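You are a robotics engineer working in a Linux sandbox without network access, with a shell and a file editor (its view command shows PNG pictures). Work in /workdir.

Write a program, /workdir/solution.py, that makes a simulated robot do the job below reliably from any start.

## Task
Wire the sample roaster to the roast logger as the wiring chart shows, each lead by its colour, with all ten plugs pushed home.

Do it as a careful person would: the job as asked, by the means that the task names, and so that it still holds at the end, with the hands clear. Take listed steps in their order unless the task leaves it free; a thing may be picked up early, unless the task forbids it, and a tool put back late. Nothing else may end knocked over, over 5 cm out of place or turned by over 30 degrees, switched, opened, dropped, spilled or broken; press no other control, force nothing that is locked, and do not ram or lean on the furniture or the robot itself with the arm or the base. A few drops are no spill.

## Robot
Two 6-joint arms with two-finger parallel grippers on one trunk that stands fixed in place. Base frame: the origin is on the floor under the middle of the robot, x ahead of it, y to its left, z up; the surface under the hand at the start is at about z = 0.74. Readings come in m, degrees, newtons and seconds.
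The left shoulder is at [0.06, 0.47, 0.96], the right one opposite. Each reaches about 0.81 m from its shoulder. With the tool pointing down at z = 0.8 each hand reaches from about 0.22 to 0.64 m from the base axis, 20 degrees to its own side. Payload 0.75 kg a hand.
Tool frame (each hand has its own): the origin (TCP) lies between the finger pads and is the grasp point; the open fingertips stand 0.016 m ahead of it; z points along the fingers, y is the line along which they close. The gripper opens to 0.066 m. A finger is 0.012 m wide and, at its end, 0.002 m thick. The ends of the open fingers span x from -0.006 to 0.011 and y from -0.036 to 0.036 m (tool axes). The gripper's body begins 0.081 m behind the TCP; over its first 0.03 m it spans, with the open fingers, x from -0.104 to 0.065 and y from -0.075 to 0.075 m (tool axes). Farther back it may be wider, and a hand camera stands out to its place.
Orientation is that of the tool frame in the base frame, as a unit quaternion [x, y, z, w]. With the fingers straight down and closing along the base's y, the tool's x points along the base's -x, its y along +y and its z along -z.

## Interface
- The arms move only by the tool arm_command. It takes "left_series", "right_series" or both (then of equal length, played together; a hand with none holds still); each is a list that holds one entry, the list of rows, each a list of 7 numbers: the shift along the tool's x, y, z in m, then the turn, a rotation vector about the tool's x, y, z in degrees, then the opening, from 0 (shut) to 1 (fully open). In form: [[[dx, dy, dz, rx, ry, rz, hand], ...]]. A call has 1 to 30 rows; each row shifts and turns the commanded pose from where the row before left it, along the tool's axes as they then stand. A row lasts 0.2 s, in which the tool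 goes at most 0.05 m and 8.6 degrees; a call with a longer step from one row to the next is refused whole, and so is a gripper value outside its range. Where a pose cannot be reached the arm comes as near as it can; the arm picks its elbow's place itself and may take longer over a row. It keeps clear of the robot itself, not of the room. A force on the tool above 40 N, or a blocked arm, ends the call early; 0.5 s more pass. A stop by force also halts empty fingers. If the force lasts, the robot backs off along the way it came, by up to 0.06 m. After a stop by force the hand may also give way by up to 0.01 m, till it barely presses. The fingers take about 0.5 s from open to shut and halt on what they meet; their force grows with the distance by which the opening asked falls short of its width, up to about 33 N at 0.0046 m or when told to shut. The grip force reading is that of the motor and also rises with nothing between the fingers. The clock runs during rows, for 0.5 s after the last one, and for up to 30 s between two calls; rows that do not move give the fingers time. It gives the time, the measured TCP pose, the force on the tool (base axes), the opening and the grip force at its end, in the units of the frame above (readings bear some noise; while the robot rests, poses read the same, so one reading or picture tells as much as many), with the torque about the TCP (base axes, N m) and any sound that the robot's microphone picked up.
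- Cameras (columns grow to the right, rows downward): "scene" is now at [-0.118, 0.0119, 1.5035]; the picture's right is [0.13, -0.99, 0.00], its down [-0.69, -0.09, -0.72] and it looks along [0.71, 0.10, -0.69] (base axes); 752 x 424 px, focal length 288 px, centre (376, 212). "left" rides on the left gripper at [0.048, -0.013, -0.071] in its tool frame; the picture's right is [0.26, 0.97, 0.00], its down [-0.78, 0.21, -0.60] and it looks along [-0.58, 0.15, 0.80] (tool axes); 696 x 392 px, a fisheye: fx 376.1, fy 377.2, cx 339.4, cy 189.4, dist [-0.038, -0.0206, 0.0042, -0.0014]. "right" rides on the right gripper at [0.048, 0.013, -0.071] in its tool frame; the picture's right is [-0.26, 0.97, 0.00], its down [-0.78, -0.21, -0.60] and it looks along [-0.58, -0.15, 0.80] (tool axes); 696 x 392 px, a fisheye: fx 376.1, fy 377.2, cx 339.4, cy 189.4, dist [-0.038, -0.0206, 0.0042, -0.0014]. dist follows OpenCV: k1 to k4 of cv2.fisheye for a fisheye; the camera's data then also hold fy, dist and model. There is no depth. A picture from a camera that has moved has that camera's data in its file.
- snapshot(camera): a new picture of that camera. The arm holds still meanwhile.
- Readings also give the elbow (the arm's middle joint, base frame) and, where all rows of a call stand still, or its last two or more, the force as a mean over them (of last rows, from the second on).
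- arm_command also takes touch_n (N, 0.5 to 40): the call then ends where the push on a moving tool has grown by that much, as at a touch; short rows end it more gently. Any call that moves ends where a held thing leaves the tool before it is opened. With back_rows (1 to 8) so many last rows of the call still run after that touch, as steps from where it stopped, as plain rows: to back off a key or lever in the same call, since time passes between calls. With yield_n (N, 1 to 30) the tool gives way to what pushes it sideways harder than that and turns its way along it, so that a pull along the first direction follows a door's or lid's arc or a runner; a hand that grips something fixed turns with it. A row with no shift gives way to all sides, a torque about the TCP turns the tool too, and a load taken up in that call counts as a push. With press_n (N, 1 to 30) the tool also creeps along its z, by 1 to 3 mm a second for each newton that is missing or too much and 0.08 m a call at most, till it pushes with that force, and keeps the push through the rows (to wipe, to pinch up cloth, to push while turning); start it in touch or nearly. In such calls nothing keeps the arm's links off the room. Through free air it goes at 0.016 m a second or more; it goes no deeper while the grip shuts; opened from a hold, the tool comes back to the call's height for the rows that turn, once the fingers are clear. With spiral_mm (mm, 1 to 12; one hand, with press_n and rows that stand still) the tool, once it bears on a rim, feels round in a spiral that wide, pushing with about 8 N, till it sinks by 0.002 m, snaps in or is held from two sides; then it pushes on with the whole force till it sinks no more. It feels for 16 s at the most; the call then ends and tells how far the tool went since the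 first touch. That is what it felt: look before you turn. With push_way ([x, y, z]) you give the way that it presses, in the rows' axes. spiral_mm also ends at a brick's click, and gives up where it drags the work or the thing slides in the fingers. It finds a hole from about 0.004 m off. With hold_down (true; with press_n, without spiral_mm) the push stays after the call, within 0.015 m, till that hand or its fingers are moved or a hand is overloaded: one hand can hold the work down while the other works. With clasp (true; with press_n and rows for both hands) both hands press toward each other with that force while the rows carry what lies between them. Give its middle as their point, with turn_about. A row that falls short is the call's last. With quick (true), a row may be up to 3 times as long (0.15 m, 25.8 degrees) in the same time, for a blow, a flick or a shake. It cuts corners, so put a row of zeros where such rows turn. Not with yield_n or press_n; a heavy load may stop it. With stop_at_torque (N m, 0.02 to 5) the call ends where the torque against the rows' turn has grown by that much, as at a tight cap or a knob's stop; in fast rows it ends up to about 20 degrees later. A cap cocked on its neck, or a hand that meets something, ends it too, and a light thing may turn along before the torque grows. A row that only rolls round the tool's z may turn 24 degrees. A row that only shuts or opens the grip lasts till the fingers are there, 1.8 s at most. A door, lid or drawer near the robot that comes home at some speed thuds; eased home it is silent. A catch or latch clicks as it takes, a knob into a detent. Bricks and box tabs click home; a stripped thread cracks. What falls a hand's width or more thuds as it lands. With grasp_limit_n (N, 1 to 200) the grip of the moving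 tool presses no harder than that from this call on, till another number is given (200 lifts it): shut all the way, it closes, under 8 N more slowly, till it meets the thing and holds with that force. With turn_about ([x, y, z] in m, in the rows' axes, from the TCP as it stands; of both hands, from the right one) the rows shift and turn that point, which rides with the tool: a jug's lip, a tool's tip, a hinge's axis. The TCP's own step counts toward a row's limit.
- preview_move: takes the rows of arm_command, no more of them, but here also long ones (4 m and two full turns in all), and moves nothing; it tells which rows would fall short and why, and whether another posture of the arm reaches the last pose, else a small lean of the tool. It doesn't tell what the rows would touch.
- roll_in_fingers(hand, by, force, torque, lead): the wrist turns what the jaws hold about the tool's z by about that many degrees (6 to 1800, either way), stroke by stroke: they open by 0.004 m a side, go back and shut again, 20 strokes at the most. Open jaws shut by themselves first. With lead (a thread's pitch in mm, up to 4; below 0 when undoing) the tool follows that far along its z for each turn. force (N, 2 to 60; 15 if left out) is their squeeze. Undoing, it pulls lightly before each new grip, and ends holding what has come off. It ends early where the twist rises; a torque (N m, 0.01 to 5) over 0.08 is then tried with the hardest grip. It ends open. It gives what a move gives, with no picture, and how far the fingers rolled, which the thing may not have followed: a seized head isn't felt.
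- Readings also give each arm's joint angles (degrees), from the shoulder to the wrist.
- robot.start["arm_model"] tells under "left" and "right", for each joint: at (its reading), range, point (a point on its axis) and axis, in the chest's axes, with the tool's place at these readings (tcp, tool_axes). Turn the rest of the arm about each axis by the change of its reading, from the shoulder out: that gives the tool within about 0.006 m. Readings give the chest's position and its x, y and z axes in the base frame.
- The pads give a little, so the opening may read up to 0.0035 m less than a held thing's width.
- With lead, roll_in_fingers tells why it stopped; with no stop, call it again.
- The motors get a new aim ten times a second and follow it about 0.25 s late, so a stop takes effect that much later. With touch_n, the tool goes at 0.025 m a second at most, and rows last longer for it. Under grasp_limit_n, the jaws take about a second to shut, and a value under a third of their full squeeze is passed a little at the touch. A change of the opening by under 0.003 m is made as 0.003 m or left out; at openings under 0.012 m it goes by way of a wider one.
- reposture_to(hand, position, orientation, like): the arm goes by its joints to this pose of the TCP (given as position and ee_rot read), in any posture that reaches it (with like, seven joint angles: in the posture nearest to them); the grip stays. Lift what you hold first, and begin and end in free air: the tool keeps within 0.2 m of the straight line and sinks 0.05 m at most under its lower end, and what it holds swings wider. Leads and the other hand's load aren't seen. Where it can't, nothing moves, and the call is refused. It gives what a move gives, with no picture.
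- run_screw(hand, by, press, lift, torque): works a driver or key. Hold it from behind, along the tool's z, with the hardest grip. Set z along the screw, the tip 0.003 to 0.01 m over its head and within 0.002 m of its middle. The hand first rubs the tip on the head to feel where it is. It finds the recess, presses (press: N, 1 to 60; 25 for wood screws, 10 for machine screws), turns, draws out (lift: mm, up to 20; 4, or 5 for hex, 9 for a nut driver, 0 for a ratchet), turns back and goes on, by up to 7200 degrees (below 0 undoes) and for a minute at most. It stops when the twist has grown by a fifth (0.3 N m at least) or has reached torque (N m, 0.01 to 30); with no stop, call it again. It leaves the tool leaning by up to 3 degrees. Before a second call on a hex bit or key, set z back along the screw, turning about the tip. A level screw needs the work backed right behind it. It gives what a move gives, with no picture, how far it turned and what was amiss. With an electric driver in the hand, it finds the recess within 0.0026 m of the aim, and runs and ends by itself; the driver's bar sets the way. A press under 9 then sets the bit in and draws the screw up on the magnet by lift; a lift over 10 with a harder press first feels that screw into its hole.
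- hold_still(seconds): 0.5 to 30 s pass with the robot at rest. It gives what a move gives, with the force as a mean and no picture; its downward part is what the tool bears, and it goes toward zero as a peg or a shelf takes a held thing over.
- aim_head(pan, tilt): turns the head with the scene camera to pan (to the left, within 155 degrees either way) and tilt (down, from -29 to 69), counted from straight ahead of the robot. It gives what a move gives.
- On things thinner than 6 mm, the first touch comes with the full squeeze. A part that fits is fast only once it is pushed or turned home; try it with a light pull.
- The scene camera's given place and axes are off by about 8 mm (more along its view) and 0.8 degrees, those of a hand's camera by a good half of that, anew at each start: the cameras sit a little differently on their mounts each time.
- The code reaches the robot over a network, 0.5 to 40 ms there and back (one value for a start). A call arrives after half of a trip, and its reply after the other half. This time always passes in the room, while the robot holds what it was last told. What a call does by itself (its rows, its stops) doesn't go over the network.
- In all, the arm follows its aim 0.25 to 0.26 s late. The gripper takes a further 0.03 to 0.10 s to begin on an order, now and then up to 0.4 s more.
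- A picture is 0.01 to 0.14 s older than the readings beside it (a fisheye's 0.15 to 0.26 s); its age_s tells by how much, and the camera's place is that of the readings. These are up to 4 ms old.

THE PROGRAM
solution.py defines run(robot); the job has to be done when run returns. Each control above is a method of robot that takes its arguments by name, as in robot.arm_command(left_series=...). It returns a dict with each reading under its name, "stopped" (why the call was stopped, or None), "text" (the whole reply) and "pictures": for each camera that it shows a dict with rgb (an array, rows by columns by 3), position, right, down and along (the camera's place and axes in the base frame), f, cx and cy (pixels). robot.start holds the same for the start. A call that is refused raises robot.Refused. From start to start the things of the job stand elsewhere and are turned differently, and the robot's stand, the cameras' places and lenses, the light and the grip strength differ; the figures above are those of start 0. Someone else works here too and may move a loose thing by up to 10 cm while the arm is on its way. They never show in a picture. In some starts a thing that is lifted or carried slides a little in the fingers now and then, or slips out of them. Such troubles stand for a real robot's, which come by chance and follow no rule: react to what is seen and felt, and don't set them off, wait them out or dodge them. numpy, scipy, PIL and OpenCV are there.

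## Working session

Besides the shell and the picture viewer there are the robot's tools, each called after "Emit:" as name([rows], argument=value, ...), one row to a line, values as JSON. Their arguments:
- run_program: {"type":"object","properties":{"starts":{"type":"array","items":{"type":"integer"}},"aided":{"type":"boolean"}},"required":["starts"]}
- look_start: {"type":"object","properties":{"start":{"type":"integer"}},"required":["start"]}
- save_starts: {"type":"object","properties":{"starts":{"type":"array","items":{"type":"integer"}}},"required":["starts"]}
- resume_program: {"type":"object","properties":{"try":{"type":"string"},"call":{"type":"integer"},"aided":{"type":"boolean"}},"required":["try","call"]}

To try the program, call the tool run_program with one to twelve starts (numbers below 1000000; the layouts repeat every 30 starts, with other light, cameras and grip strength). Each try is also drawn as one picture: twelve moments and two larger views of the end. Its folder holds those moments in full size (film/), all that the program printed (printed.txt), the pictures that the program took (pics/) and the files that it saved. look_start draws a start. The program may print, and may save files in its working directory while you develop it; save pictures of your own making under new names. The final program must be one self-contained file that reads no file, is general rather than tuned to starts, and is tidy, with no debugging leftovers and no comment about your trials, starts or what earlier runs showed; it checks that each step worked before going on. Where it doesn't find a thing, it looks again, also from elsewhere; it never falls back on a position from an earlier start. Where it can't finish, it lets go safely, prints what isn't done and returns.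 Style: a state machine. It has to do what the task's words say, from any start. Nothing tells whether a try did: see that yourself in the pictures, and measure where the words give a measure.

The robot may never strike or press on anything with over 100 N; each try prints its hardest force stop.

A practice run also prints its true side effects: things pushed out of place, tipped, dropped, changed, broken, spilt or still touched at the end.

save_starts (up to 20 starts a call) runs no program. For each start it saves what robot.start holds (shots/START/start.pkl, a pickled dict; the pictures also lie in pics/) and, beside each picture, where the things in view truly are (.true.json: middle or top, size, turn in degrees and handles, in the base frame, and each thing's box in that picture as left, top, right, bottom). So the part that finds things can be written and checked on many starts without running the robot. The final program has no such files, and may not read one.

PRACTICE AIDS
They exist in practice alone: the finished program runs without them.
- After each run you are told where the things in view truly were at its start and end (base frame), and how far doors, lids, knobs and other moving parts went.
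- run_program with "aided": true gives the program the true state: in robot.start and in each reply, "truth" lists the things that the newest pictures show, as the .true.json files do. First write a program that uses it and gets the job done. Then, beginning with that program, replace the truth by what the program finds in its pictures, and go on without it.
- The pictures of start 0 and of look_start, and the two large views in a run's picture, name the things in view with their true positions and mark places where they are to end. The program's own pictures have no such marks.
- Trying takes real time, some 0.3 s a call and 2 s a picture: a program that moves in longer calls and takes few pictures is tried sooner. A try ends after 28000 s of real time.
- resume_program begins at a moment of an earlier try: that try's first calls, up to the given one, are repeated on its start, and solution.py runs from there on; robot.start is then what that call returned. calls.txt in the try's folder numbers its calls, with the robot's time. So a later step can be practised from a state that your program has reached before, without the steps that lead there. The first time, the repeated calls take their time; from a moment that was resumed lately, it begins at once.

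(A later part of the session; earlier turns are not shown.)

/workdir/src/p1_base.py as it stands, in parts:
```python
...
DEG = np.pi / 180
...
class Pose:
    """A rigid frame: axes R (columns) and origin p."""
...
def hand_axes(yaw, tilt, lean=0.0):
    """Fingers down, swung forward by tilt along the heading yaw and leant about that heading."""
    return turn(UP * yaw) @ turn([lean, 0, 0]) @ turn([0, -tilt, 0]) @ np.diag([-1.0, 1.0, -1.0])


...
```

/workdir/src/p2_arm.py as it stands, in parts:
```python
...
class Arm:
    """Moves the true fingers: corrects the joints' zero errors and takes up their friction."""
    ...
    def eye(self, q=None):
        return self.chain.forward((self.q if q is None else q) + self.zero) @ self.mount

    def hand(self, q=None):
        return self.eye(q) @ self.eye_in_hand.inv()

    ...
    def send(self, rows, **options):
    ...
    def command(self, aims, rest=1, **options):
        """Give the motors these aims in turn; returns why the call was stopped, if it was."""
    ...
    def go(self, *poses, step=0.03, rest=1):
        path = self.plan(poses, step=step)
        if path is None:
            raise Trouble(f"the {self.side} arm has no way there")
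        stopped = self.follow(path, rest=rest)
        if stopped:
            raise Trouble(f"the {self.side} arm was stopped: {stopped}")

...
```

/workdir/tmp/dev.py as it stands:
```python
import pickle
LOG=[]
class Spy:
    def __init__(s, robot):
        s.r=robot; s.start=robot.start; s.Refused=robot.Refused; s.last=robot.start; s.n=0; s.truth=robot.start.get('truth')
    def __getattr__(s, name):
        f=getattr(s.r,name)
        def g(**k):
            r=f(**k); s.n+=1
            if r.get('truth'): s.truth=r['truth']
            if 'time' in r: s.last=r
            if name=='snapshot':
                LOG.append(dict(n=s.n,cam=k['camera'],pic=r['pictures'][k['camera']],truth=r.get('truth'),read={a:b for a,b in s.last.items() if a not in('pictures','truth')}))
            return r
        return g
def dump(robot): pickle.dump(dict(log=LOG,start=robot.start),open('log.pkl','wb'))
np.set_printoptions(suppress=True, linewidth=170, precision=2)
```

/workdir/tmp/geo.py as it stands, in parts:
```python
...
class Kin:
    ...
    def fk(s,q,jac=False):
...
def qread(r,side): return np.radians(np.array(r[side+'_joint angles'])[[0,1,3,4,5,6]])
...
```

View /workdir/tmp/a.png

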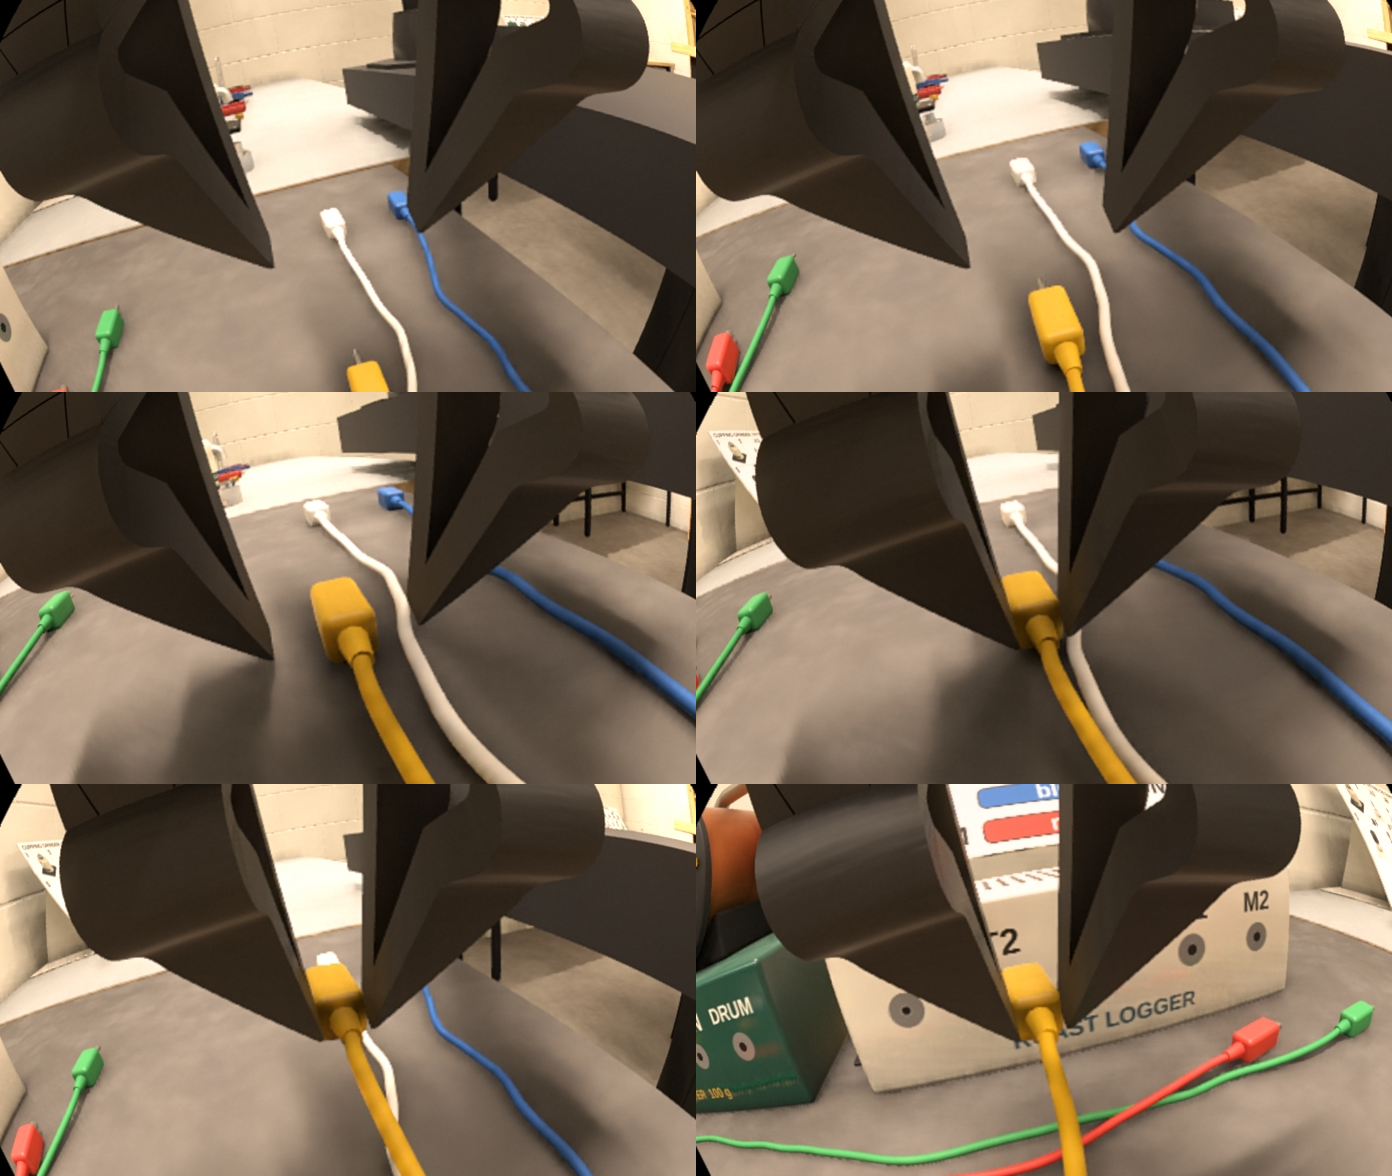

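```bash
cd /workdir && cat > tmp/e2.py <<'E'
def run(robot):
    robot=Spy(robot)
    L,R=Arm(robot,'left'),Arm(robot,'right')
    L.go(Pose(hand_axes(0,0),[0.25,0.5,1.0]))
    a=R
    a.go(Pose(hand_axes(0,30*DEG),[0.48,0.0,0.83]))
    out=[]
    def step(d,reps=2):
        a.command([a.aim+d*DEG],rest=0); rec=[(a.aim/DEG,a.q/DEG,a.force)]
        for k in range(reps):
            a.send([np.zeros(6)]); rec.append((a.aim/DEG,a.q/DEG,a.force))
        out.append(rec)
    for j,seq in ((1,[2,.3,.3,.3,.1,.1,.1,.1,-1,-.5,-.3,-.3,-.3,-.3,-.3,-.3,-.1,-.1,-.1,-1,2.4,.3]),(2,[2,.3,.3,.1,.1,.1,-.5,-.3,-.3,-.3,-.3,-.3,-.1,-.1,-.1,-1,1.5,.3]),(0,[1,.1,.1,.1,-.1,-.1,-.1,-.1,-.1,-.1,-.1,-1,.4]),(4,[1,.2,.2,-.2,-.2,-.2,-.2,-.2,-.2,-1,.7])):
        print('joint',j)
        for s in seq:
            q0=a.q.copy(); step(np.eye(6)[j]*s)
            r=out[-1]; print(f'{s:5.1f}', np.array([x[1][j]-q0[j]/DEG for x in r]), 'lead',r[-1][0]-r[-1][1],'moved',r[-1][1]-q0/DEG)
E
cat src/p1_base.py src/p2_arm.py tmp/dev.py tmp/e2.py > solution.py
```

```text
(no output)
```

Emit:
run_program(starts=[0])

```text
start 0: the program ran to its end; ended at 143 s after 194 calls; force stops 0; side effects: none; picture: runs/008_start0/film.png
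truly, at the start (base frame, m): yellow lead middle [0.346, 0.24, 0.743]; yellow plug middle [0.366, 0.542, 0.747], turned -4.0 degrees; yellow plug middle [0.326, -0.063, 0.747], turned -4.0 degrees; green lead middle [0.491, 0.148, 0.743]; green plug middle [0.513, 0.45, 0.747], turned -4.0 degrees; green plug middle [0.471, -0.154, 0.747], turned 1.0 degrees; white lead middle [0.294, 0.078, 0.743]; white plug middle [0.288, 0.377, 0.747], turned -3.0 degrees; white plug middle [0.301, -0.221, 0.747], turned -1.0 degrees; blue lead middle [0.289, 0.075, 0.744]; blue plug middle [0.33, 0.371, 0.747], turned -8.0 degrees; blue plug middle [0.246, -0.221, 0.747], turned -7.0 degrees; red lead middle [0.451, 0.22, 0.743]; red plug middle [0.413, 0.519, 0.747], turned 7.0 degrees; red plug middle [0.492, -0.078, 0.747], turned 11.0 degrees
truly, at the end (base frame, m): yellow lead middle [0.346, 0.24, 0.743]; yellow plug middle [0.366, 0.542, 0.747], turned -4.0 degrees; yellow plug middle [0.326, -0.063, 0.747], turned -4.0 degrees; green lead middle [0.491, 0.148, 0.743]; green plug middle [0.513, 0.45, 0.747], turned -4.0 degrees; green plug middle [0.471, -0.154, 0.747], turned 1.0 degrees; white lead middle [0.294, 0.078, 0.743]; white plug middle [0.288, 0.377, 0.747], turned -3.0 degrees; white plug middle [0.301, -0.221, 0.747], turned -1.0 degrees; blue lead middle [0.289, 0.075, 0.744]; blue plug middle [0.33, 0.371, 0.747], turned -8.0 degrees; blue plug middle [0.246, -0.221, 0.747], turned -7.0 degrees; red lead middle [0.451, 0.22, 0.743]; red plug middle [0.413, 0.519, 0.747], turned 7.0 degrees; red plug middle [0.492, -0.078, 0.747], turned 11.0 degrees
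   0.1  -0.5   0.1   0.38 -0.11]
  0.1 [-0.01 -0.03 -0.02] lead [ 0.24 -0.28  0.82 -0.6  -0.57  0.35] moved [-0.02  0.03 -0.07  0.07 -0.11 -0.15]
  0.1 [0.13 0.15 0.15] lead [ 0.2  -0.27  0.83 -0.59 -0.62  0.33] moved [ 0.15 -0.01 -0.01 -0.01  0.05  0.02]
 -0.1 [0.01 0.01 0.01] lead [ 0.09 -0.31  0.87 -0.59 -0.63  0.33] moved [ 0.01  0.04 -0.04 -0.    0.    0.  ]
 -0.1 [-0.01 -0.01 -0.  ] lead [-0.01 -0.27  0.74 -0.58 -0.53  0.4 ] moved [-0.   -0.04  0.13 -0.01 -0.1  -0.07]
 -0.1 [-0.09 -0.11 -0.12] lead [ 0.01 -0.25  0.65 -0.63 -0.3   0.47] moved [-0.12 -0.02  0.09  0.05 -0.22 -0.07]
 -0.1 [-0.02  0.02 -0.01] lead [-0.08 -0.21  0.39 -0.21 -0.22 -0.24] moved [-0.01 -0.04  0.26 -0.42 -0.09  0.71]
 -0.1 [0.03 0.02 0.03] lead [-0.2  -0.25  0.19 -0.04 -0.23 -0.39] moved [ 0.03  0.03  0.2  -0.17  0.01  0.15]
 -0.1 [-0.02 -0.12 -0.12] lead [-0.19 -0.33  0.4  -0.28 -0.57  0.06] moved [-0.12  0.08 -0.21  0.24  0.34 -0.45]
 -0.1 [-0.11 -0.11 -0.07] lead [-0.21 -0.26  0.27 -0.11 -0.45 -0.1 ] moved [-0.07 -0.06  0.13 -0.17 -0.12  0.16]
 -1.0 [-1.24 -1.25 -1.24] lead [ 0.03 -0.27  0.4  -0.36 -0.4   0.2 ] moved [-1.24  0.   -0.13  0.25 -0.06 -0.3 ]
  0.4 [0.45 0.49 0.48] lead [-0.06 -0.36  0.74 -0.38 -0.74  0.21] moved [ 0.48  0.1  -0.33  0.02  0.35 -0.01]
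joint 4
  1.0 [0.27 0.25 0.23] lead [-0.03 -0.26  0.53 -0.35  0.02 -0.1 ] moved [-0.02 -0.11  0.2  -0.03  0.23  0.31]
  0.2 [0.09 0.02 0.03] lead [-0.04 -0.26 -0.08 -0.18  0.19 -0.18] moved [ 0.   -0.    0.61 -0.17  0.03  0.08]
  0.2 [0.29 0.22 0.26] lead [-0.06 -0.3   0.02 -0.1   0.13 -0.17] moved [ 0.02  0.04 -0.1  -0.09  0.26 -0.02]
 -0.2 [0.01 0.04 0.08] lead [-0.08 -0.33  0.12 -0.11 -0.15 -0.15] moved [ 0.03  0.03 -0.11  0.02  0.08 -0.02]
 -0.2 [0.16 0.47 0.47] lead [-0.03 -0.36  1.08 -0.39 -0.82  0.22] moved [-0.05  0.03 -0.96  0.28  0.47 -0.37]
 -0.2 [-0.24 -0.24 -0.22] lead [-0.02 -0.24  1.12 -0.46 -0.8   0.25] moved [-0.02 -0.12 -0.04  0.07 -0.22 -0.03]
 -0.2 [-0.53 -0.58 -0.44] lead [-0.03 -0.41  1.13 -0.42 -0.56  0.32] moved [ 0.01  0.17 -0.01 -0.04 -0.44 -0.06]
 -0.2 [-0.22 -0.25 -0.28] lead [-0.03 -0.33  0.85 -0.41 -0.49  0.2 ] moved [ 0.   -0.08  0.28 -0.01 -0.28  0.12]
 -0.2 [-0.03 -0.03 -0.03] lead [-0.03 -0.31  0.8  -0.4  -0.65  0.19] moved [-0.01 -0.01  0.05 -0.01 -0.03  0.01]
 -1.0 [-0.82 -0.84 -0.85] lead [-0.01 -0.39  0.67 -0.35 -0.8   0.16] moved [-0.01  0.08  0.13 -0.06 -0.85  0.02]
  0.7 [-0.53 -0.56 -0.58] lead [ 0.01 -0.37 -0.17 -0.36  0.48  0.11] moved [-0.02 -0.03  0.84  0.01 -0.58  0.05]
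```

```bash
cd /workdir && head -46 runs/008_start0/printed.txt | cut -c1-170
```

```text
joint 1
  2.0 [1.51 1.56 1.56] lead [-0.03  1.14 -0.66 -0.21  0.33 -0.25] moved [ 0.01  1.56  0.19 -0.36 -0.58  0.45]
  0.3 [0.74 0.74 0.76] lead [-0.05  0.69 -0.48 -0.12  0.1  -0.26] moved [ 0.03  0.76 -0.19 -0.09  0.23  0.02]
  0.3 [0.41 0.44 0.45] lead [-0.02  0.53 -0.26 -0.37  0.04  0.09] moved [-0.04  0.45 -0.22  0.25  0.06 -0.35]
  0.3 [0.2  0.38 0.39] lead [ 0.03  0.44  0.   -0.52 -0.1   0.32] moved [-0.04  0.39 -0.26  0.15  0.14 -0.23]
  0.1 [0.02 0.03 0.04] lead [ 0.04  0.5   0.03 -0.52 -0.08  0.32] moved [-0.01  0.04 -0.03 -0.   -0.02  0.  ]
  0.1 [ 0.03 -0.03  0.03] lead [ 0.06  0.57  0.04 -0.47 -0.16  0.33] moved [-0.02  0.03 -0.01 -0.05  0.08 -0.02]
  0.1 [0.43 0.43 0.46] lead [ 0.05  0.21  0.36 -0.45 -0.28  0.31] moved [ 0.01  0.46 -0.32 -0.02  0.13  0.02]
  0.1 [0.08 0.09 0.1 ] lead [ 0.03  0.21  0.48 -0.32 -0.3   0.13] moved [ 0.02  0.1  -0.12 -0.13  0.01  0.18]
 -1.0 [-0.2  -0.17 -0.15] lead [ 0.05 -0.64  0.61 -0.41 -0.45  0.17] moved [-0.03 -0.15 -0.13  0.09  0.15 -0.05]
 -0.5 [-0.02  0.   -0.05] lead [ 0.01 -1.1   0.64 -0.27 -0.57  0.23] moved [ 0.04 -0.05 -0.03 -0.14  0.12 -0.06]
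 -0.3 [-0.1  -0.11 -0.12] lead [ 0.07 -1.28  0.87 -0.48 -0.34  0.16] moved [-0.06 -0.12 -0.22  0.21 -0.23  0.07]
 -0.3 [-0.06 -0.07 -0.03] lead [ 0.06 -1.55  0.96 -0.42 -0.66  0.23] moved [ 0.01 -0.03 -0.1  -0.07  0.32 -0.07]
 -0.3 [-0.01 -0.12 -0.12] lead [ 0.08 -1.73  0.95 -0.5  -0.64  0.31] moved [-0.03 -0.12  0.01  0.08 -0.02 -0.08]
 -0.3 [-0.84 -0.76 -0.84] lead [ 0.09 -1.2  -0.04 -0.42 -0.    0.09] moved [-0.01 -0.84  0.99 -0.08 -0.64  0.22]
 -0.3 [-0.09 -0.1  -0.14] lead [ 0.08 -1.35  0.17 -0.46 -0.45  0.17] moved [ 0.01 -0.14 -0.22  0.04  0.45 -0.08]
 -0.3 [-0.11 -0.12 -0.18] lead [ 0.07 -1.48  0.27 -0.37 -0.1  -0.15] moved [ 0.02 -0.18 -0.09 -0.09 -0.35  0.32]
 -0.1 [0.01 0.   0.02] lead [ 0.08 -1.59  0.48 -0.42 -0.26 -0.03] moved [-0.01  0.02 -0.21  0.06  0.17 -0.12]
 -0.1 [-0.13 -0.3  -0.26] lead [ 0.1  -1.43  0.16 -0.4  -0.23 -0.16] moved [-0.02 -0.26  0.32 -0.02 -0.03  0.13]
 -0.1 [0.06 0.05 0.06] lead [ 0.08 -1.6   0.45 -0.46 -0.44 -0.06] moved [ 0.02  0.06 -0.29  0.06  0.21 -0.1 ]
 -1.0 [-0.74 -0.77 -0.83] lead [ 0.09 -1.76  0.35 -0.44 -0.31  0.43] moved [-0.01 -0.83  0.1  -0.01 -0.13 -0.49]
  2.4 [0.45 0.48 0.48] lead [ 0.03  0.15  0.77 -0.29 -0.54  0.11] moved [ 0.06  0.48 -0.42 -0.16  0.23  0.32]
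  0.3 [0.31 0.37 0.37] lead [ 0.04  0.08  0.74 -0.28 -0.55  0.15] moved [-0.01  0.37  0.03 -0.01  0.01 -0.04]
joint 2
  2.0 [1.68 1.63 1.67] lead [ 0.02 -0.06  1.08 -0.36 -0.55  0.01] moved [0.01 0.14 1.67 0.08 0.01 0.14]
  0.3 [1.15 0.99 0.99] lead [-0.   -0.11  0.39 -0.28 -0.36  0.03] moved [ 0.02  0.05  0.99 -0.08 -0.2  -0.02]
  0.3 [0.57 0.6  0.6 ] lead [-0.05 -0.11  0.08 -0.05  0.02 -0.46] moved [ 0.05  0.01  0.6  -0.24 -0.38  0.5 ]
  0.1 [-0.1  -0.12 -0.08] lead [-0.06 -0.2   0.26  0.01 -0.07 -0.48] moved [ 0.01  0.09 -0.08 -0.05  0.1   0.01]
  0.1 [-0.14 -0.19 -0.19] lead [-0.04 -0.13  0.55 -0.32 -0.71  0.01] moved [-0.02 -0.07 -0.19  0.32  0.63 -0.49]
  0.1 [0.12 0.2  0.25] lead [-0.01 -0.03  0.4  -0.27 -0.29  0.01] moved [-0.04 -0.1   0.25 -0.05 -0.42 -0.  ]
 -0.5 [-0.94 -0.69 -0.69] lead [-0.04 -0.09  0.59 -0.14 -0.54  0.  ] moved [ 0.04  0.05 -0.69 -0.13  0.26  0.01]
 -0.3 [-0.27 -0.24 -0.24] lead [-0.04 -0.08  0.53 -0.23 -0.44 -0.04] moved [-0.   -0.01 -0.24  0.09 -0.11  0.05]
 -0.3 [-0.35 -0.4  -0.48] lead [-0.03 -0.12  0.71 -0.27 -0.7   0.03] moved [-0.01  0.04 -0.48  0.04  0.26 -0.07]
 -0.3 [-0.15 -0.15 -0.15] lead [-0.01 -0.19  0.56 -0.45 -0.72  0.5 ] moved [-0.02  0.07 -0.15  0.17  0.03 -0.47]
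 -0.3 [0.18 0.18 0.1 ] lead [-0.   -0.16  0.16 -0.38 -0.19  0.21] moved [-0.   -0.03  0.1  -0.07 -0.53  0.29]
 -0.3 [-0.47 -0.48 -0.56] lead [-0.01 -0.19  0.41 -0.37 -0.61  0.42] moved [ 0.01  0.03 -0.56 -0.    0.41 -0.21]
 -0.1 [0.02 0.11 0.15] lead [ 0.01 -0.19  0.16 -0.44  0.05  0.05] moved [-0.02  0.01  0.15  0.07 -0.65  0.37]
 -0.1 [ 0.   -0.   -0.03] lead [ 0.02 -0.2   0.09 -0.45  0.03  0.07] moved [-0.01  0.01 -0.03  0.01  0.02 -0.02]
 -0.1 [-0.05  0.06  0.01] lead [ 0.03 -0.11 -0.01 -0.41  0.11  0.06] moved [-0.01 -0.09  0.01 -0.05 -0.08  0.01]
 -1.0 [-1.12 -1.23 -1.23] lead [ 0.02 -0.07  0.22 -0.21 -0.29  0.1 ] moved [ 0.01 -0.05 -1.23 -0.19  0.4  -0.05]
  1.5 [1.32 1.6  1.57] lead [ 0.04 -0.22  0.15 -0.39 -0.14  0.02] moved [-0.02  0.15  1.57  0.18 -0.14  0.08]
  0.3 [0.58 0.62 0.62] lead [ 0.01 -0.32 -0.17 -0.25  0.25 -0.21] moved [ 0.02  0.1   0.62 -0.15 -0.4   0.22]
joint 0
  1.0 [0.93 0.98 0.99] lead [ 0.02 -0.15  0.25 -0.43 -0.3   0.09] moved [ 0.99 -0.17 -0.43  0.18  0.56 -0.3 ]
  0.1 [-0.01 -0.   -0.  ] lead [ 0.13 -0.25  0.75 -0.53 -0.68  0.2 ] moved [-0.    0.1  -0.5   0.1   0.38 -0.11]
  0.1 [-0.01 -0.03 -0.02] lead [ 0.24 -0.28  0.82 -0.6  -0.57  0.35] moved [-0.02  0.03 -0.07  0.07 -0.11 -0.15]
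```

```bash
cd /workdir && cat > tmp/e3.py <<'E'
def run(robot):
    robot=Spy(robot)
    L,R=Arm(robot,'left'),Arm(robot,'right')
    L.go(Pose(hand_axes(0,0),[0.25,0.5,1.0]))
    a=R
    a.go(Pose(hand_axes(0,30*DEG),[0.48,0.0,0.83]))
    def series(name,rows,n=14,alt=True):
        Q=[];P=[];F=[]
        for k in range(n):
            s=(-1)**k if alt else 1
            a.send([np.array(r)*s for r in rows]); Q.append(a.q/DEG); P.append(a.hand().p*1000); F.append(np.r_[a.force,a.reply['right_wrist_torque']])
        print(name,'dq',np.diff(Q,axis=0).std(0),'dp',np.diff(P,axis=0).std(0),'F',np.std(F,0)); print('    Fy',np.array(F)[:,1],'\n    z',np.array(P)[:,2]-np.mean(P,0)[2])
    series('zero',[[0]*6])
    series('t1e-5',[[1e-5,0,0,0,0,0]])
    series('t1e-4',[[1e-4,0,0,0,0,0]])
    series('t3e-4',[[0,3e-4,0,0,0,0]])
    series('t1e-3',[[0,1e-3,0,0,0,0]])
    series('r1e-3',[[0,0,0,0,0,1e-3]])
    series('r0.05',[[0,0,0,0,0,0.05]])
    series('r0.5',[[0,0,0,0,0,0.5]])
    series('there and back',[[0,1e-3,0,0,0,0],[0,-1e-3,0,0,0,0]])
    series('there, back, zero',[[0,1e-3,0,0,0,0],[0,-1e-3,0,0,0,0],[0]*6,[0]*6])
    print(robot.preview_move(right_series=[[[0,0,0.001,0,0,0,1]]]))
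E
cat src/p1_base.py src/p2_arm.py tmp/dev.py tmp/e3.py > solution.py
```

```text
(no output)
```

Emit:
run_program(starts=[0], aided=true)

```text
start 0: the program ran to its end; ended at 117 s after 143 calls; force stops 0; side effects: none; picture: runs/009_start0/film.png
truly, at the start (base frame, m): yellow lead middle [0.346, 0.24, 0.743]; yellow plug middle [0.366, 0.542, 0.747], turned -4.0 degrees; yellow plug middle [0.326, -0.063, 0.747], turned -4.0 degrees; green lead middle [0.491, 0.148, 0.743]; green plug middle [0.513, 0.45, 0.747], turned -4.0 degrees; green plug middle [0.471, -0.154, 0.747], turned 1.0 degrees; white lead middle [0.294, 0.078, 0.743]; white plug middle [0.288, 0.377, 0.747], turned -3.0 degrees; white plug middle [0.301, -0.221, 0.747], turned -1.0 degrees; blue lead middle [0.289, 0.075, 0.744]; blue plug middle [0.33, 0.371, 0.747], turned -8.0 degrees; blue plug middle [0.246, -0.221, 0.747], turned -7.0 degrees; red lead middle [0.451, 0.22, 0.743]; red plug middle [0.413, 0.519, 0.747], turned 7.0 degrees; red plug middle [0.492, -0.078, 0.747], turned 11.0 degrees
truly, at the end (base frame, m): yellow lead middle [0.346, 0.24, 0.743]; yellow plug middle [0.366, 0.542, 0.747], turned -4.0 degrees; yellow plug middle [0.326, -0.063, 0.747], turned -4.0 degrees; green lead middle [0.491, 0.148, 0.743]; green plug middle [0.513, 0.45, 0.747], turned -4.0 degrees; green plug middle [0.471, -0.154, 0.747], turned 1.0 degrees; white lead middle [0.294, 0.078, 0.743]; white plug middle [0.288, 0.377, 0.747], turned -3.0 degrees; white plug middle [0.301, -0.221, 0.747], turned -1.0 degrees; blue lead middle [0.289, 0.075, 0.744]; blue plug middle [0.33, 0.371, 0.747], turned -8.0 degrees; blue plug middle [0.246,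 -0.221, 0.747], turned -7.0 degrees; red lead middle [0.451, 0.22, 0.743]; red plug middle [0.413, 0.519, 0.747], turned 7.0 degrees; red plug middle [0.492, -0.078, 0.747], turned 11.0 degrees
[ 1.72  0.92  2.62  2.42  0.12 -1.58 -1.48 -1.48 -0.78 -0.68  1.22 -0.38 -0.48 -2.18]
{'stopped': None, 'text': 'every row is in reach', 'every row is in reach': '', 'truth': [{'name': 'yellow lead', 'centre': [0.346, 0.24, 0.743], 'corners': [[0.327, -0.039, 0.747], [0.327, -0.039, 0.747], [0.365, 0.518, 0.747], [0.365, 0.518, 0.747]], 'top_z': 0.747}, {'name': 'yellow plug', 'centre': [0.366, 0.542, 0.747], 'size': [0.014, 0.014, 0.052], 'yaw': -4.0, 'tilt': 90, 'foot_top_z': [0.74, 0.754]}, {'name': 'yellow plug', 'centre': [0.326, -0.063, 0.747], 'size': [0.014, 0.014, 0.052], 'yaw': -4.0, 'tilt': 90, 'foot_top_z': [0.74, 0.754]}, {'name': 'green lead', 'centre': [0.491, 0.148, 0.743], 'corners': [[0.47, -0.13, 0.747], [0.47, -0.13, 0.747], [0.512, 0.426, 0.747], [0.512, 0.426, 0.747]], 'top_z': 0.747}, {'name': 'green plug', 'centre': [0.513, 0.45, 0.747], 'size': [0.014, 0.014, 0.052], 'yaw': -4.0, 'tilt': 90, 'foot_top_z': [0.74, 0.754]}, {'name': 'green plug', 'centre': [0.471, -0.154, 0.747], 'size': [0.014, 0.014, 0.052], 'yaw': 1.0, 'tilt': 90, 'foot_top_z': [0.74, 0.754]}, {'name': 'white lead', 'centre': [0.294, 0.078, 0.743], 'corners': [[0.287, 0.353, 0.747], [0.302, -0.197, 0.747], [0.302, -0.197, 0.747], [0.287, 0.353, 0.747]], 'top_z': 0.747}, {'name': 'white plug', 'centre': [0.288, 0.377, 0.747], 'size': [0.014, 0.014, 0.052], 'yaw': -3.0, 'tilt': 90, 'foot_top_z': [0.74, 0.754]}, {'name': 'white plug', 'centre': [0.301, -0.221, 0.747], 'size': [0.014, 0.014, 0.052], 'yaw': -1.0, 'tilt': 90, 'foot_top_z': [0.74, 0.754]}, {'name': 'blue lead', 'centre': [0.289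, 0.075, 0.744], 'corners': [[0.248, -0.199, 0.747], [0.248, -0.199, 0.747], [0.327, 0.35, 0.747], [0.327, 0.35, 0.747]], 'top_z': 0.747}, {'name': 'blue plug', 'centre': [0.33, 0.371, 0.747], 'size': [0.014, 0.014, 0.048], 'yaw': -8.0, 'tilt': 90, 'foot_top_z': [0.74, 0.754]}, {'name': 'blue plug', 'centre': [0.246, -0.221, 0.747], 'size': [0.014, 0.014, 0.048], 'yaw': -7.0, 'tilt': 90, 'foot_top_z': [0.74, 0.754]}, {'name': 'red lead', 'centre': [0.451, 0.22, 0.743], 'corners': [[0.415, 0.497, 0.747], [0.488, -0.057, 0.747], [0.488, -0.057, 0.747], [0.415, 0.497, 0.747]], 'top_z': 0.747}, {'name': 'red plug', 'centre': [0.413, 0.519, 0.747], 'size': [0.014, 0.014, 0.048], 'yaw': 7.0, 'tilt': 90, 'foot_top_z': [0.74, 0.754]}, {'name': 'red plug', 'centre': [0.492, -0.078, 0.747], 'size': [0.014, 0.014, 0.048], 'yaw': 11.0, 'tilt': 89, 'foot_top_z': [0.74, 0.754]}], 'pictures': {}}
```

```bash
cd /workdir && cut -c1-600 runs/009_start0/printed.txt
```

```text
zero dq [0.01 0.04 0.09 0.05 0.09 0.05] dp [0.07 0.04 0.08] F [0.86 1.14 0.47 0.03 0.02 0.03]
    Fy [-9.1 -9.2 -9.1 -7.9 -7.8 -7.5 -7.5 -7.7 -7.1 -5.4 -6.7 -5.8 -6.4 -6.6] 
    z [ 0.34  0.24  0.24  0.24  0.14  0.14  0.04  0.04 -0.06 -0.06 -0.16 -0.16 -0.46 -0.56]
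t1e-5 dq [0.   0.01 0.01 0.   0.01 0.04] dp [0.03 0.03 0.08] F [0.68 1.04 0.32 0.02 0.02 0.02]
    Fy [-6.6 -6.1 -6.5 -5.5 -4.4 -4.9 -5.  -4.5 -3.9 -4.9 -3.2 -3.7 -3.4 -4.5] 
    z [ 0.28  0.18  0.18  0.08 -0.02 -0.02 -0.12 -0.12  0.08 -0.02 -0.02 -0.12 -0.12 -0.22]
t1e-4 dq [0.02 0.05 0.1  0.07 0.1  0.08] dp [0.05 0.05 0.09] F [2.71 4.09 0.44 0.11 0.07 0.08]
    Fy [ -2.9  -3.3  -3.8  -3.7  -3.3  -2.8  -1.5  -0.5 -10.9 -11.  -10.9  -9.7 -10.5   0.2] 
    z [ 0.4  0.4  0.3  0.3  0.   0.  -0.1 -0.2 -0.2 -0.2 -0.2 -0.2 -0.1 -0.2]
t3e-4 dq [0.02 0.06 0.12 0.09 0.11 0.09] dp [0.07 0.05 0.06] F [3.03 4.24 0.48 0.07 0.05 0.05]
    Fy [ -0.3  -0.7  -8.6  -8.6  -7.5  -7.7  -8.6  -1.1  -0.2  -1.2  -1.1 -10.3 -10.    1.3] 
    z [ 0.22  0.12  0.02  0.02  0.02  0.12  0.12  0.12  0.02 -0.08 -0.18 -0.18 -0.18 -0.18]
t1e-3 dq [0.01 0.09 0.11 0.06 0.07 0.04] dp [0.35 0.4  1.29] F [4.86 7.16 0.46 0.13 0.1  0.09]
    Fy [ -6.5   0.8 -10.5   1.  -10.4   0.2   1.7  -9.5 -14.2   7.3 -11.4 -10.4 -13.5   5.8] 
    z [ 0.46  0.46  0.46  0.16  0.16  0.16  0.06 -0.04  1.76 -1.14 -1.14 -1.04  1.06 -1.34]
r1e-3 dq [0.01 0.03 0.05 0.01 0.05 0.01] dp [0.03 0.03 0.05] F [0.48 0.56 0.54 0.02 0.03 0.02]
    Fy [ 0.9  0.9  1.5  1.   1.4  1.2  0.8  1.8  1.   1.1  0.1 -0.1  0.8 -0.2] 
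    z [ 0.27  0.17  0.17  0.17  0.07  0.07 -0.03 -0.03 -0.03 -0.13 -0.13 -0.13 -0.23 -0.23]
r0.05 dq [0.01 0.02 0.05 0.04 0.08 0.04] dp [0.06 0.08 0.13] F [3.17 4.76 0.54 0.09 0.07 0.07]
    Fy [  0.8   0.8   1.1  -8.4  -8.2 -10.5 -10.   -9.4  -1.9  -1.7  -2.1 -10.7 -10.9 -10.5] 
    z [-0.12 -0.12 -0.32 -0.32 -0.22 -0.22 -0.12 -0.12 -0.02 -0.02 -0.02  0.38  0.58  0.68]
r0.5 dq [0.   0.03 0.06 0.01 0.04 0.04] dp [0.05 0.06 0.12] F [4.11 5.99 0.55 0.12 0.07 0.06]
    Fy [-0.7  0.   7.3 -1.6 -8.8 -9.2 -9.2 -7.8 -8.2  8.   6.5  0.   1.   0. ] 
    z [ 0.3  0.3 -0.  -0.1 -0.  -0.   0.1  0.1  0.2  0.  -0.1 -0.2 -0.3 -0.3]
there and back dq [0.02 0.06 0.2  0.05 0.15 0.06] dp [0.3 0.3 0.8] F [3.12 4.61 0.73 0.1  0.07 0.06]
    Fy [ -3.4  -2.5   4.4  -1.   -5.1  -8.7  -8.4  -1.5 -12.8  -4.   -4.2   2.7  -6.2   2.6] 
    z [ 0.86 -0.14 -0.24 -1.94 -0.84 -0.84 -0.74 -1.04  0.66  0.66  1.06  0.96  0.86  0.76]
there, back, zero dq [0.01 0.04 0.23 0.08 0.11 0.11] dp [0.45 0.64 1.25] F [3.34 4.96 0.81 0.1  0.07 0.07]
    Fy [ -1.2  -6.2  -5.3   1.5   7.   -2.4  -8.1   1.7  -3.8 -10.2  -5.8   6.7  -5.6  -2.1] 
    z [ 1.72  0.92  2.62  2.42  0.12 -1.58 -1.48 -1.48 -0.78 -0.68  1.22 -0.38 -0.48 -2.18]
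{'stopped': None, 'text': 'every row is in reach', 'every row is in reach': '', 'truth': [{'name': 'yellow lead', 'centre': [0.346, 0.24, 0.743], 'corners': [[0.327, -0.039, 0.747], [0.327, -0.039, 0.747], [0.365, 0.518, 0.747], [0.365, 0.518, 0.747]], 'top_z': 0.747}, {'name': 'yellow plug', 'centre': [0.366, 0.542, 0.747], 'size': [0.014, 0.014, 0.052], 'yaw': -4.0, 'tilt': 90, 'foot_top_z': [0.74, 0.754]}, {'name': 'yellow plug', 'centre': [0.326, -0.063, 0.747], 'size': [0.014, 0.014, 0.052], 'yaw': -4.0, 'tilt': 90, 'foot_top_z': [0.74, 0.754]}, {'name': 'green lead', 'centre': [0.491, 0.
```

```bash
cd /workdir && python3 - <<'E'
import sys,re; sys.path.insert(0,'/workdir/tmp')
from geo import *
D=pickle.load(open('/workdir/runs/006_start0/log.pkl','rb')); d=D['start']
fr=pickle.load(open('/workdir/runs/006_start0/fr.pkl','rb'))
K={s:Kin(d['arm_model'][s],np.array(d['chest position'])) for s in ('left','right')}
for b in (0,3,4):
    print()
    for s,qc,r in fr[b*21:b*21+21]:
        q=qread(r,s); p,R,J=K[s].fk(q,True)
        F=np.array(r[s+'_wrist_force']);T=np.array(r[s+'_wrist_torque'])
        w=p-R[:,2]*0.2
        Jw=J[:3]+np.cross(J[3:].T,w-p).T
        print(np.round(np.degrees(qc-q),2),'tau',np.round((Jw.T@F)[:3],2),np.round(J[3:].T@T,2),'F',F)
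E
```

```text
[ 0.39  2.95 -4.48 -0.    1.49 -0.44] tau [ 0.13 -1.48  1.15] [ 0.11 -0.19 -0.19 -0.03 -0.21 -0.02] F [ -9.8 -12.5   1.7]
[ 0.59  3.15 -4.78 -0.3   1.79 -0.24] tau [-0.51 -1.34  1.22] [ 0.15 -0.21 -0.21 -0.09 -0.24 -0.07] F [ -8.9 -13.2   1.6]
[ 0.29  3.25 -4.78 -0.3   1.69 -0.44] tau [ 0.05 -1.8   0.86] [ 0.13 -0.19 -0.19 -0.07 -0.22 -0.05] F [ -9.  -11.9   2.6]
[ 0.29  3.25 -4.88 -0.1   1.79 -0.64] tau [ 0.04 -1.53  0.54] [ 0.03 -0.04 -0.04  0.04 -0.06  0.  ] F [-6.7 -8.9  2.4]
[ 0.09  2.45 -4.48 -0.4   1.69 -0.64] tau [ 0.44  0.4  -0.99] [-0.16  0.23  0.23  0.12  0.27  0.07] F [ 5.4  8.6 -0.4]
[ 0.19  1.65 -4.38 -0.5   1.39 -0.44] tau [ 0.18  3.2  -0.62] [-0.15  0.16  0.16  0.16  0.19  0.1 ] F [11.  15.2 -5.2]
[ 0.19  1.15 -4.18 -0.5   1.19 -0.24] tau [ 0.03  3.34 -0.17] [-0.12  0.18  0.18  0.08  0.2   0.05] F [ 9.3 12.4 -5.5]
[ 0.29  1.45 -4.28 -0.8   1.39 -0.34] tau [ 0.47  3.34 -0.63] [-0.15  0.16  0.16  0.09  0.2   0.08] F [11.  15.8 -5.1]
[ 0.09  1.15 -3.98 -0.4   1.19 -0.74] tau [-0.12  3.43 -0.39] [-0.15  0.14  0.14  0.12  0.18  0.1 ] F [10.9 13.9 -5.2]
[ 0.09  1.35 -4.18 -0.3   1.39 -0.84] tau [-0.29  2.84 -0.97] [-0.13  0.18  0.18  0.08  0.21  0.05] F [12.5 15.4 -3.8]
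[-0.01  0.95 -3.88 -0.5   0.99 -0.44] tau [0.41 3.84 0.56] [-0.03 -0.01 -0.01  0.09 -0.01  0.06] F [ 6.4  9.5 -6.1]
[ 0.09  1.15 -3.78 -0.6   1.19 -0.34] tau [-0.27  3.49 -0.47] [-0.08  0.07  0.07  0.09  0.09  0.07] F [11.7 14.2 -4.7]
[ 0.29  1.95 -4.28 -0.    1.49 -0.24] tau [-0.17  1.92  0.03] [ 0.04  0.01  0.01 -0.05 -0.01 -0.05] F [ 5.   5.9 -2.8]
[ 0.39  2.85 -4.48 -0.5   1.29 -0.14] tau [-0.81 -0.72  1.12] [ 0.15 -0.23 -0.23 -0.1  -0.26 -0.06] F [ -6.3 -10.5   0.2]
[ 0.49  3.45 -4.88 -0.2   1.69 -0.44] tau [-0.39 -1.38  0.41] [ 0.12 -0.16 -0.16 -0.09 -0.19 -0.05] F [-5.  -7.6  1.7]
[ 0.39  3.35 -4.98 -0.1   1.59 -0.44] tau [-0.37 -1.47  1.14] [ 0.15 -0.22 -0.22 -0.08 -0.25 -0.06] F [ -8.9 -12.7   1.5]
[ 0.39  3.25 -4.68 -0.4   1.59 -0.44] tau [-0.16 -1.12  1.14] [ 0.08 -0.23 -0.23  0.1  -0.26  0.05] F [ -8.4 -11.5   1.1]
[ 0.39  3.25 -4.88 -0.3   1.69 -0.24] tau [ 0.06 -1.82  0.83] [ 0.12 -0.25 -0.25 -0.11 -0.26 -0.03] F [ -8.9 -11.6   2.5]
[ 0.29  3.25 -4.98 -0.    1.79 -0.64] tau [ 0.48 -1.07  0.99] [ 0.05 -0.08 -0.08  0.06 -0.11  0.01] F [-8.4 -9.8  1.4]
[ 0.39  3.15 -4.78 -0.1   1.49 -0.34] tau [-0.66 -1.27  1.16] [ 0.13 -0.2  -0.2  -0.11 -0.22 -0.06] F [ -8.2 -13.    1.8]
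[ 0.29  0.75 -3.68 -0.3   1.29 -0.64] tau [ 0.03  3.1  -0.42] [-0.12  0.16  0.16  0.14  0.18  0.07] F [10.1 13.3 -4.9]

[ 0.15  0.54 -0.4  -0.4  -0.07  0.48] tau [-0.32 -1.37  0.88] [ 0.16 -0.19 -0.19 -0.1  -0.23 -0.08] F [-5.5  5.   2.7]
[ 0.15  0.54 -0.5  -0.2  -0.07  0.08] tau [-0.12 -1.13  1.39] [ 0.13 -0.14 -0.14 -0.07 -0.18 -0.06] F [-7.2  5.7  2.1]
[ 0.25  0.34 -0.3  -0.4   0.03  0.48] tau [-0.29 -1.25  1.21] [ 0.1  -0.16 -0.16 -0.04 -0.19 -0.03] F [-6.5  5.7  2.5]
[ 0.35  0.24 -0.1  -0.6   0.03  0.68] tau [-0.12 -1.01  1.37] [ 0.15 -0.18 -0.18 -0.07 -0.23 -0.07] F [-6.9  5.5  2. ]
[ 0.15 -0.56  0.3  -0.4  -0.47  0.48] tau [0.09 0.22 0.1 ] [-0.12  0.07  0.07  0.13  0.08  0.11] F [-0.1 -0.2 -0.5]
[-0.05 -0.96  0.   -0.    0.03 -0.02] tau [-0.11  2.65 -0.84] [-0.16  0.2   0.2   0.11  0.23  0.08] F [ 8.3 -5.9 -5.8]
[-0.25 -1.26  0.4  -0.2  -0.27 -0.02] tau [ 0.39  2.72 -0.71] [-0.18  0.19  0.19  0.08  0.26  0.08] F [ 7.3 -6.6 -5.9]
[-0.25 -1.36  0.7  -0.7  -0.67  0.18] tau [ 0.12  2.57 -0.96] [-0.18  0.17  0.17  0.09  0.23  0.09] F [ 8.4 -6.6 -5.4]
[-0.05 -1.26  0.6  -0.8  -0.57  0.78] tau [ 0.14  2.38 -1.22] [-0.16  0.21  0.21  0.06  0.27  0.05] F [ 9.  -7.  -4.8]
[-0.05 -1.26  0.7  -1.   -0.77  1.08] tau [ 0.35  2.65 -0.63] [-0.08  0.15  0.15  0.02  0.17  0.01] F [ 7.1 -6.2 -5.5]
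[-0.25 -1.26  0.5  -0.2  -0.17 -0.12] tau [ 0.3   2.41 -1.17] [-0.13  0.16  0.16  0.08  0.19  0.06] F [ 8.7 -7.2 -4.7]
[-0.25 -1.26  0.6  -0.5  -0.37  0.18] tau [-0.01  2.86 -0.44] [ 0.    0.06  0.06 -0.04  0.07 -0.04] F [ 7.4 -5.3 -5.9]
[-0.05 -0.46  0.2  -0.2  -0.27  0.18] tau [-0.34  1.04  0.39] [ 0.02 -0.11 -0.11  0.07 -0.14  0.06] F [ 1.1  0.2 -2.4]
[ 0.15  0.34 -0.2  -0.1   0.13  0.28] tau [-0.28 -0.49  0.73] [ 0.19 -0.18 -0.18 -0.11 -0.24 -0.1 ] F [-3.3  3.2  0.7]
[ 0.25  0.34 -0.4  -0.2   0.33  0.18] tau [-0.21 -0.9   1.08] [ 0.13 -0.14 -0.14 -0.08 -0.18 -0.07] F [-5.5  4.6  1.5]
[ 0.15  0.44 -0.2  -0.5  -0.37  0.68] tau [-0.2  -1.11  1.29] [ 0.11 -0.2  -0.2  -0.05 -0.22 -0.03] F [-6.7  5.5  1.9]
[-0.05  0.44 -0.4   0.5  -0.17 -0.52] tau [-0.34 -1.71  0.72] [ 0.03 -0.11 -0.11  0.1  -0.17  0.07] F [-5.5  5.1  3.5]
[ 0.05  0.34 -0.3   0.3  -0.07 -0.22] tau [-0.3  -1.29  1.22] [ 0.17 -0.13 -0.13 -0.14 -0.16 -0.12] F [-6.6  5.8  2.5]
[ 0.05  0.34 -0.1  -0.1  -0.17  0.18] tau [-0.15 -1.27  1.28] [ 0.1  -0.21 -0.21 -0.02 -0.24 -0.  ] F [-7.   5.7  2.5]
[ 0.05  0.44 -0.1  -0.4  -0.27  0.38] tau [-0.19 -1.62  1.07] [ 0.17 -0.18 -0.18 -0.11 -0.23 -0.09] F [-6.8  5.7  3.4]
[ 0.05 -1.06  0.6  -1.2  -0.57  0.88] tau [ 0.06  2.51 -1.01] [-0.13  0.17  0.17  0.06  0.21  0.05] F [ 8.6 -6.5 -5.2]

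[ 0.04 -0.08  0.51 -0.24 -0.15  0.52] tau [0.13 0.63 0.16] [ 0.13 -0.19 -0.19 -0.08 -0.22 -0.04] F [ 0.4 -0.8 -2.1]
[0.04 0.72 0.11 0.06 0.05 0.22] tau [-0.17 -0.38  0.33] [ 0.12 -0.15 -0.15 -0.06 -0.19 -0.06] F [-1.4  1.6  1.1]
[ 0.04  0.62 -0.29  0.06  0.05  0.02] tau [ 0.14 -0.69  1.3 ] [ 0.08 -0.19 -0.19  0.   -0.24 -0.03] F [-5.6  3.   1.8]
[ 0.04  0.72 -0.29  0.06  0.15  0.42] tau [-0.03 -0.7   1.19] [ 0.12 -0.17 -0.17 -0.08 -0.2  -0.04] F [-4.9  3.3  1.9]
[-0.06 -0.08  0.21 -0.44 -0.35  0.32] tau [0.09 0.38 0.79] [ 0.   -0.07 -0.07  0.03 -0.08  0.01] F [-2.   0.9 -1.5]
[-0.06 -0.18  0.51 -0.54 -0.55  0.42] tau [ 0.1   1.96 -0.69] [-0.11  0.2   0.2   0.08  0.22  0.02] F [ 5.5 -3.9 -6.1]
[-0.16 -0.38  0.61 -0.64 -0.65  0.42] tau [ 0.25  1.51 -1.05] [-0.18  0.23  0.23  0.13  0.27  0.07] F [ 5.6 -4.6 -4.5]
[-0.36 -0.58  0.61 -0.64 -0.45  0.02] tau [ 0.27  1.57 -0.99] [-0.16  0.22  0.22  0.13  0.23  0.05] F [ 5.5 -4.6 -4.7]
[-0.46 -0.48  0.51 -0.24 -0.35 -0.08] tau [ 0.24  1.56 -1.23] [-0.2   0.15  0.15  0.15  0.2   0.12] F [ 6.3 -5.  -4.5]
[-0.36 -0.38  0.61 -0.64 -0.55  0.32] tau [ 0.26  1.46 -1.05] [-0.15  0.18  0.18  0.09  0.23  0.07] F [ 5.6 -4.6 -4.2]
[-0.46 -0.48  0.61 -0.54 -0.35  0.02] tau [ 0.29  1.77 -0.81] [-0.16  0.19  0.19  0.11  0.23  0.07] F [ 5.4 -4.6 -5.3]
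[-0.16 -0.58  0.51 -0.34 -0.15  0.02] tau [ 0.28  1.52 -1.16] [-0.16  0.23  0.23  0.1   0.26  0.05] F [ 6.1 -4.9 -4.3]
[ 0.04  0.22  0.11 -0.24  0.25  0.52] tau [0.12 0.44 0.11] [ 0.12 -0.09 -0.09 -0.1  -0.11 -0.07] F [ 0.3 -0.7 -1.5]
[ 0.24  0.62 -0.19 -0.14  0.25  0.62] tau [-0.03 -0.61  1.45] [ 0.1  -0.18 -0.18 -0.06 -0.2  -0.02] F [-5.7  3.6  1.2]
[ 0.24  0.72 -0.39 -0.24  0.25  0.52] tau [-0.17 -0.73  1.15] [ 0.07 -0.18 -0.18  0.01 -0.22 -0.01] F [-4.7  3.6  1.8]
[ 0.24  0.82 -0.19 -0.44  0.15  0.52] tau [-0.07 -0.61  1.42] [ 0.04 -0.19 -0.19  0.04 -0.23  0.01] F [-5.5  3.7  1.3]
[ 0.14  0.42  0.21 -0.24 -0.25  0.42] tau [-0.52 -0.71  0.97] [ 0.15 -0.22 -0.22 -0.1  -0.25 -0.05] F [-3.4  4.3  1.9]
[ 0.14  0.52 -0.19  0.06  0.15  0.02] tau [-0.19 -0.75  1.14] [ 0.06  0.03  0.03 -0.07  0.02 -0.06] F [-4.6  3.7  2. ]
[ 0.14  0.72 -0.09 -0.14  0.05  0.32] tau [-0.2  -0.76  1.27] [ 0.17 -0.23 -0.23 -0.11 -0.27 -0.07] F [-5.  4.  2.]
[ 0.24  0.82 -0.19 -0.14  0.15  0.52] tau [-0.24 -0.72  1.38] [ 0.16 -0.19 -0.19 -0.11 -0.23 -0.07] F [-5.2  4.3  1.9]
[-0.56 -0.68  0.51 -0.34 -0.45 -0.18] tau [ 0.3   1.5  -0.93] [-0.09  0.21  0.21  0.01  0.25  0.02] F [ 5.1 -4.5 -4.5]
```

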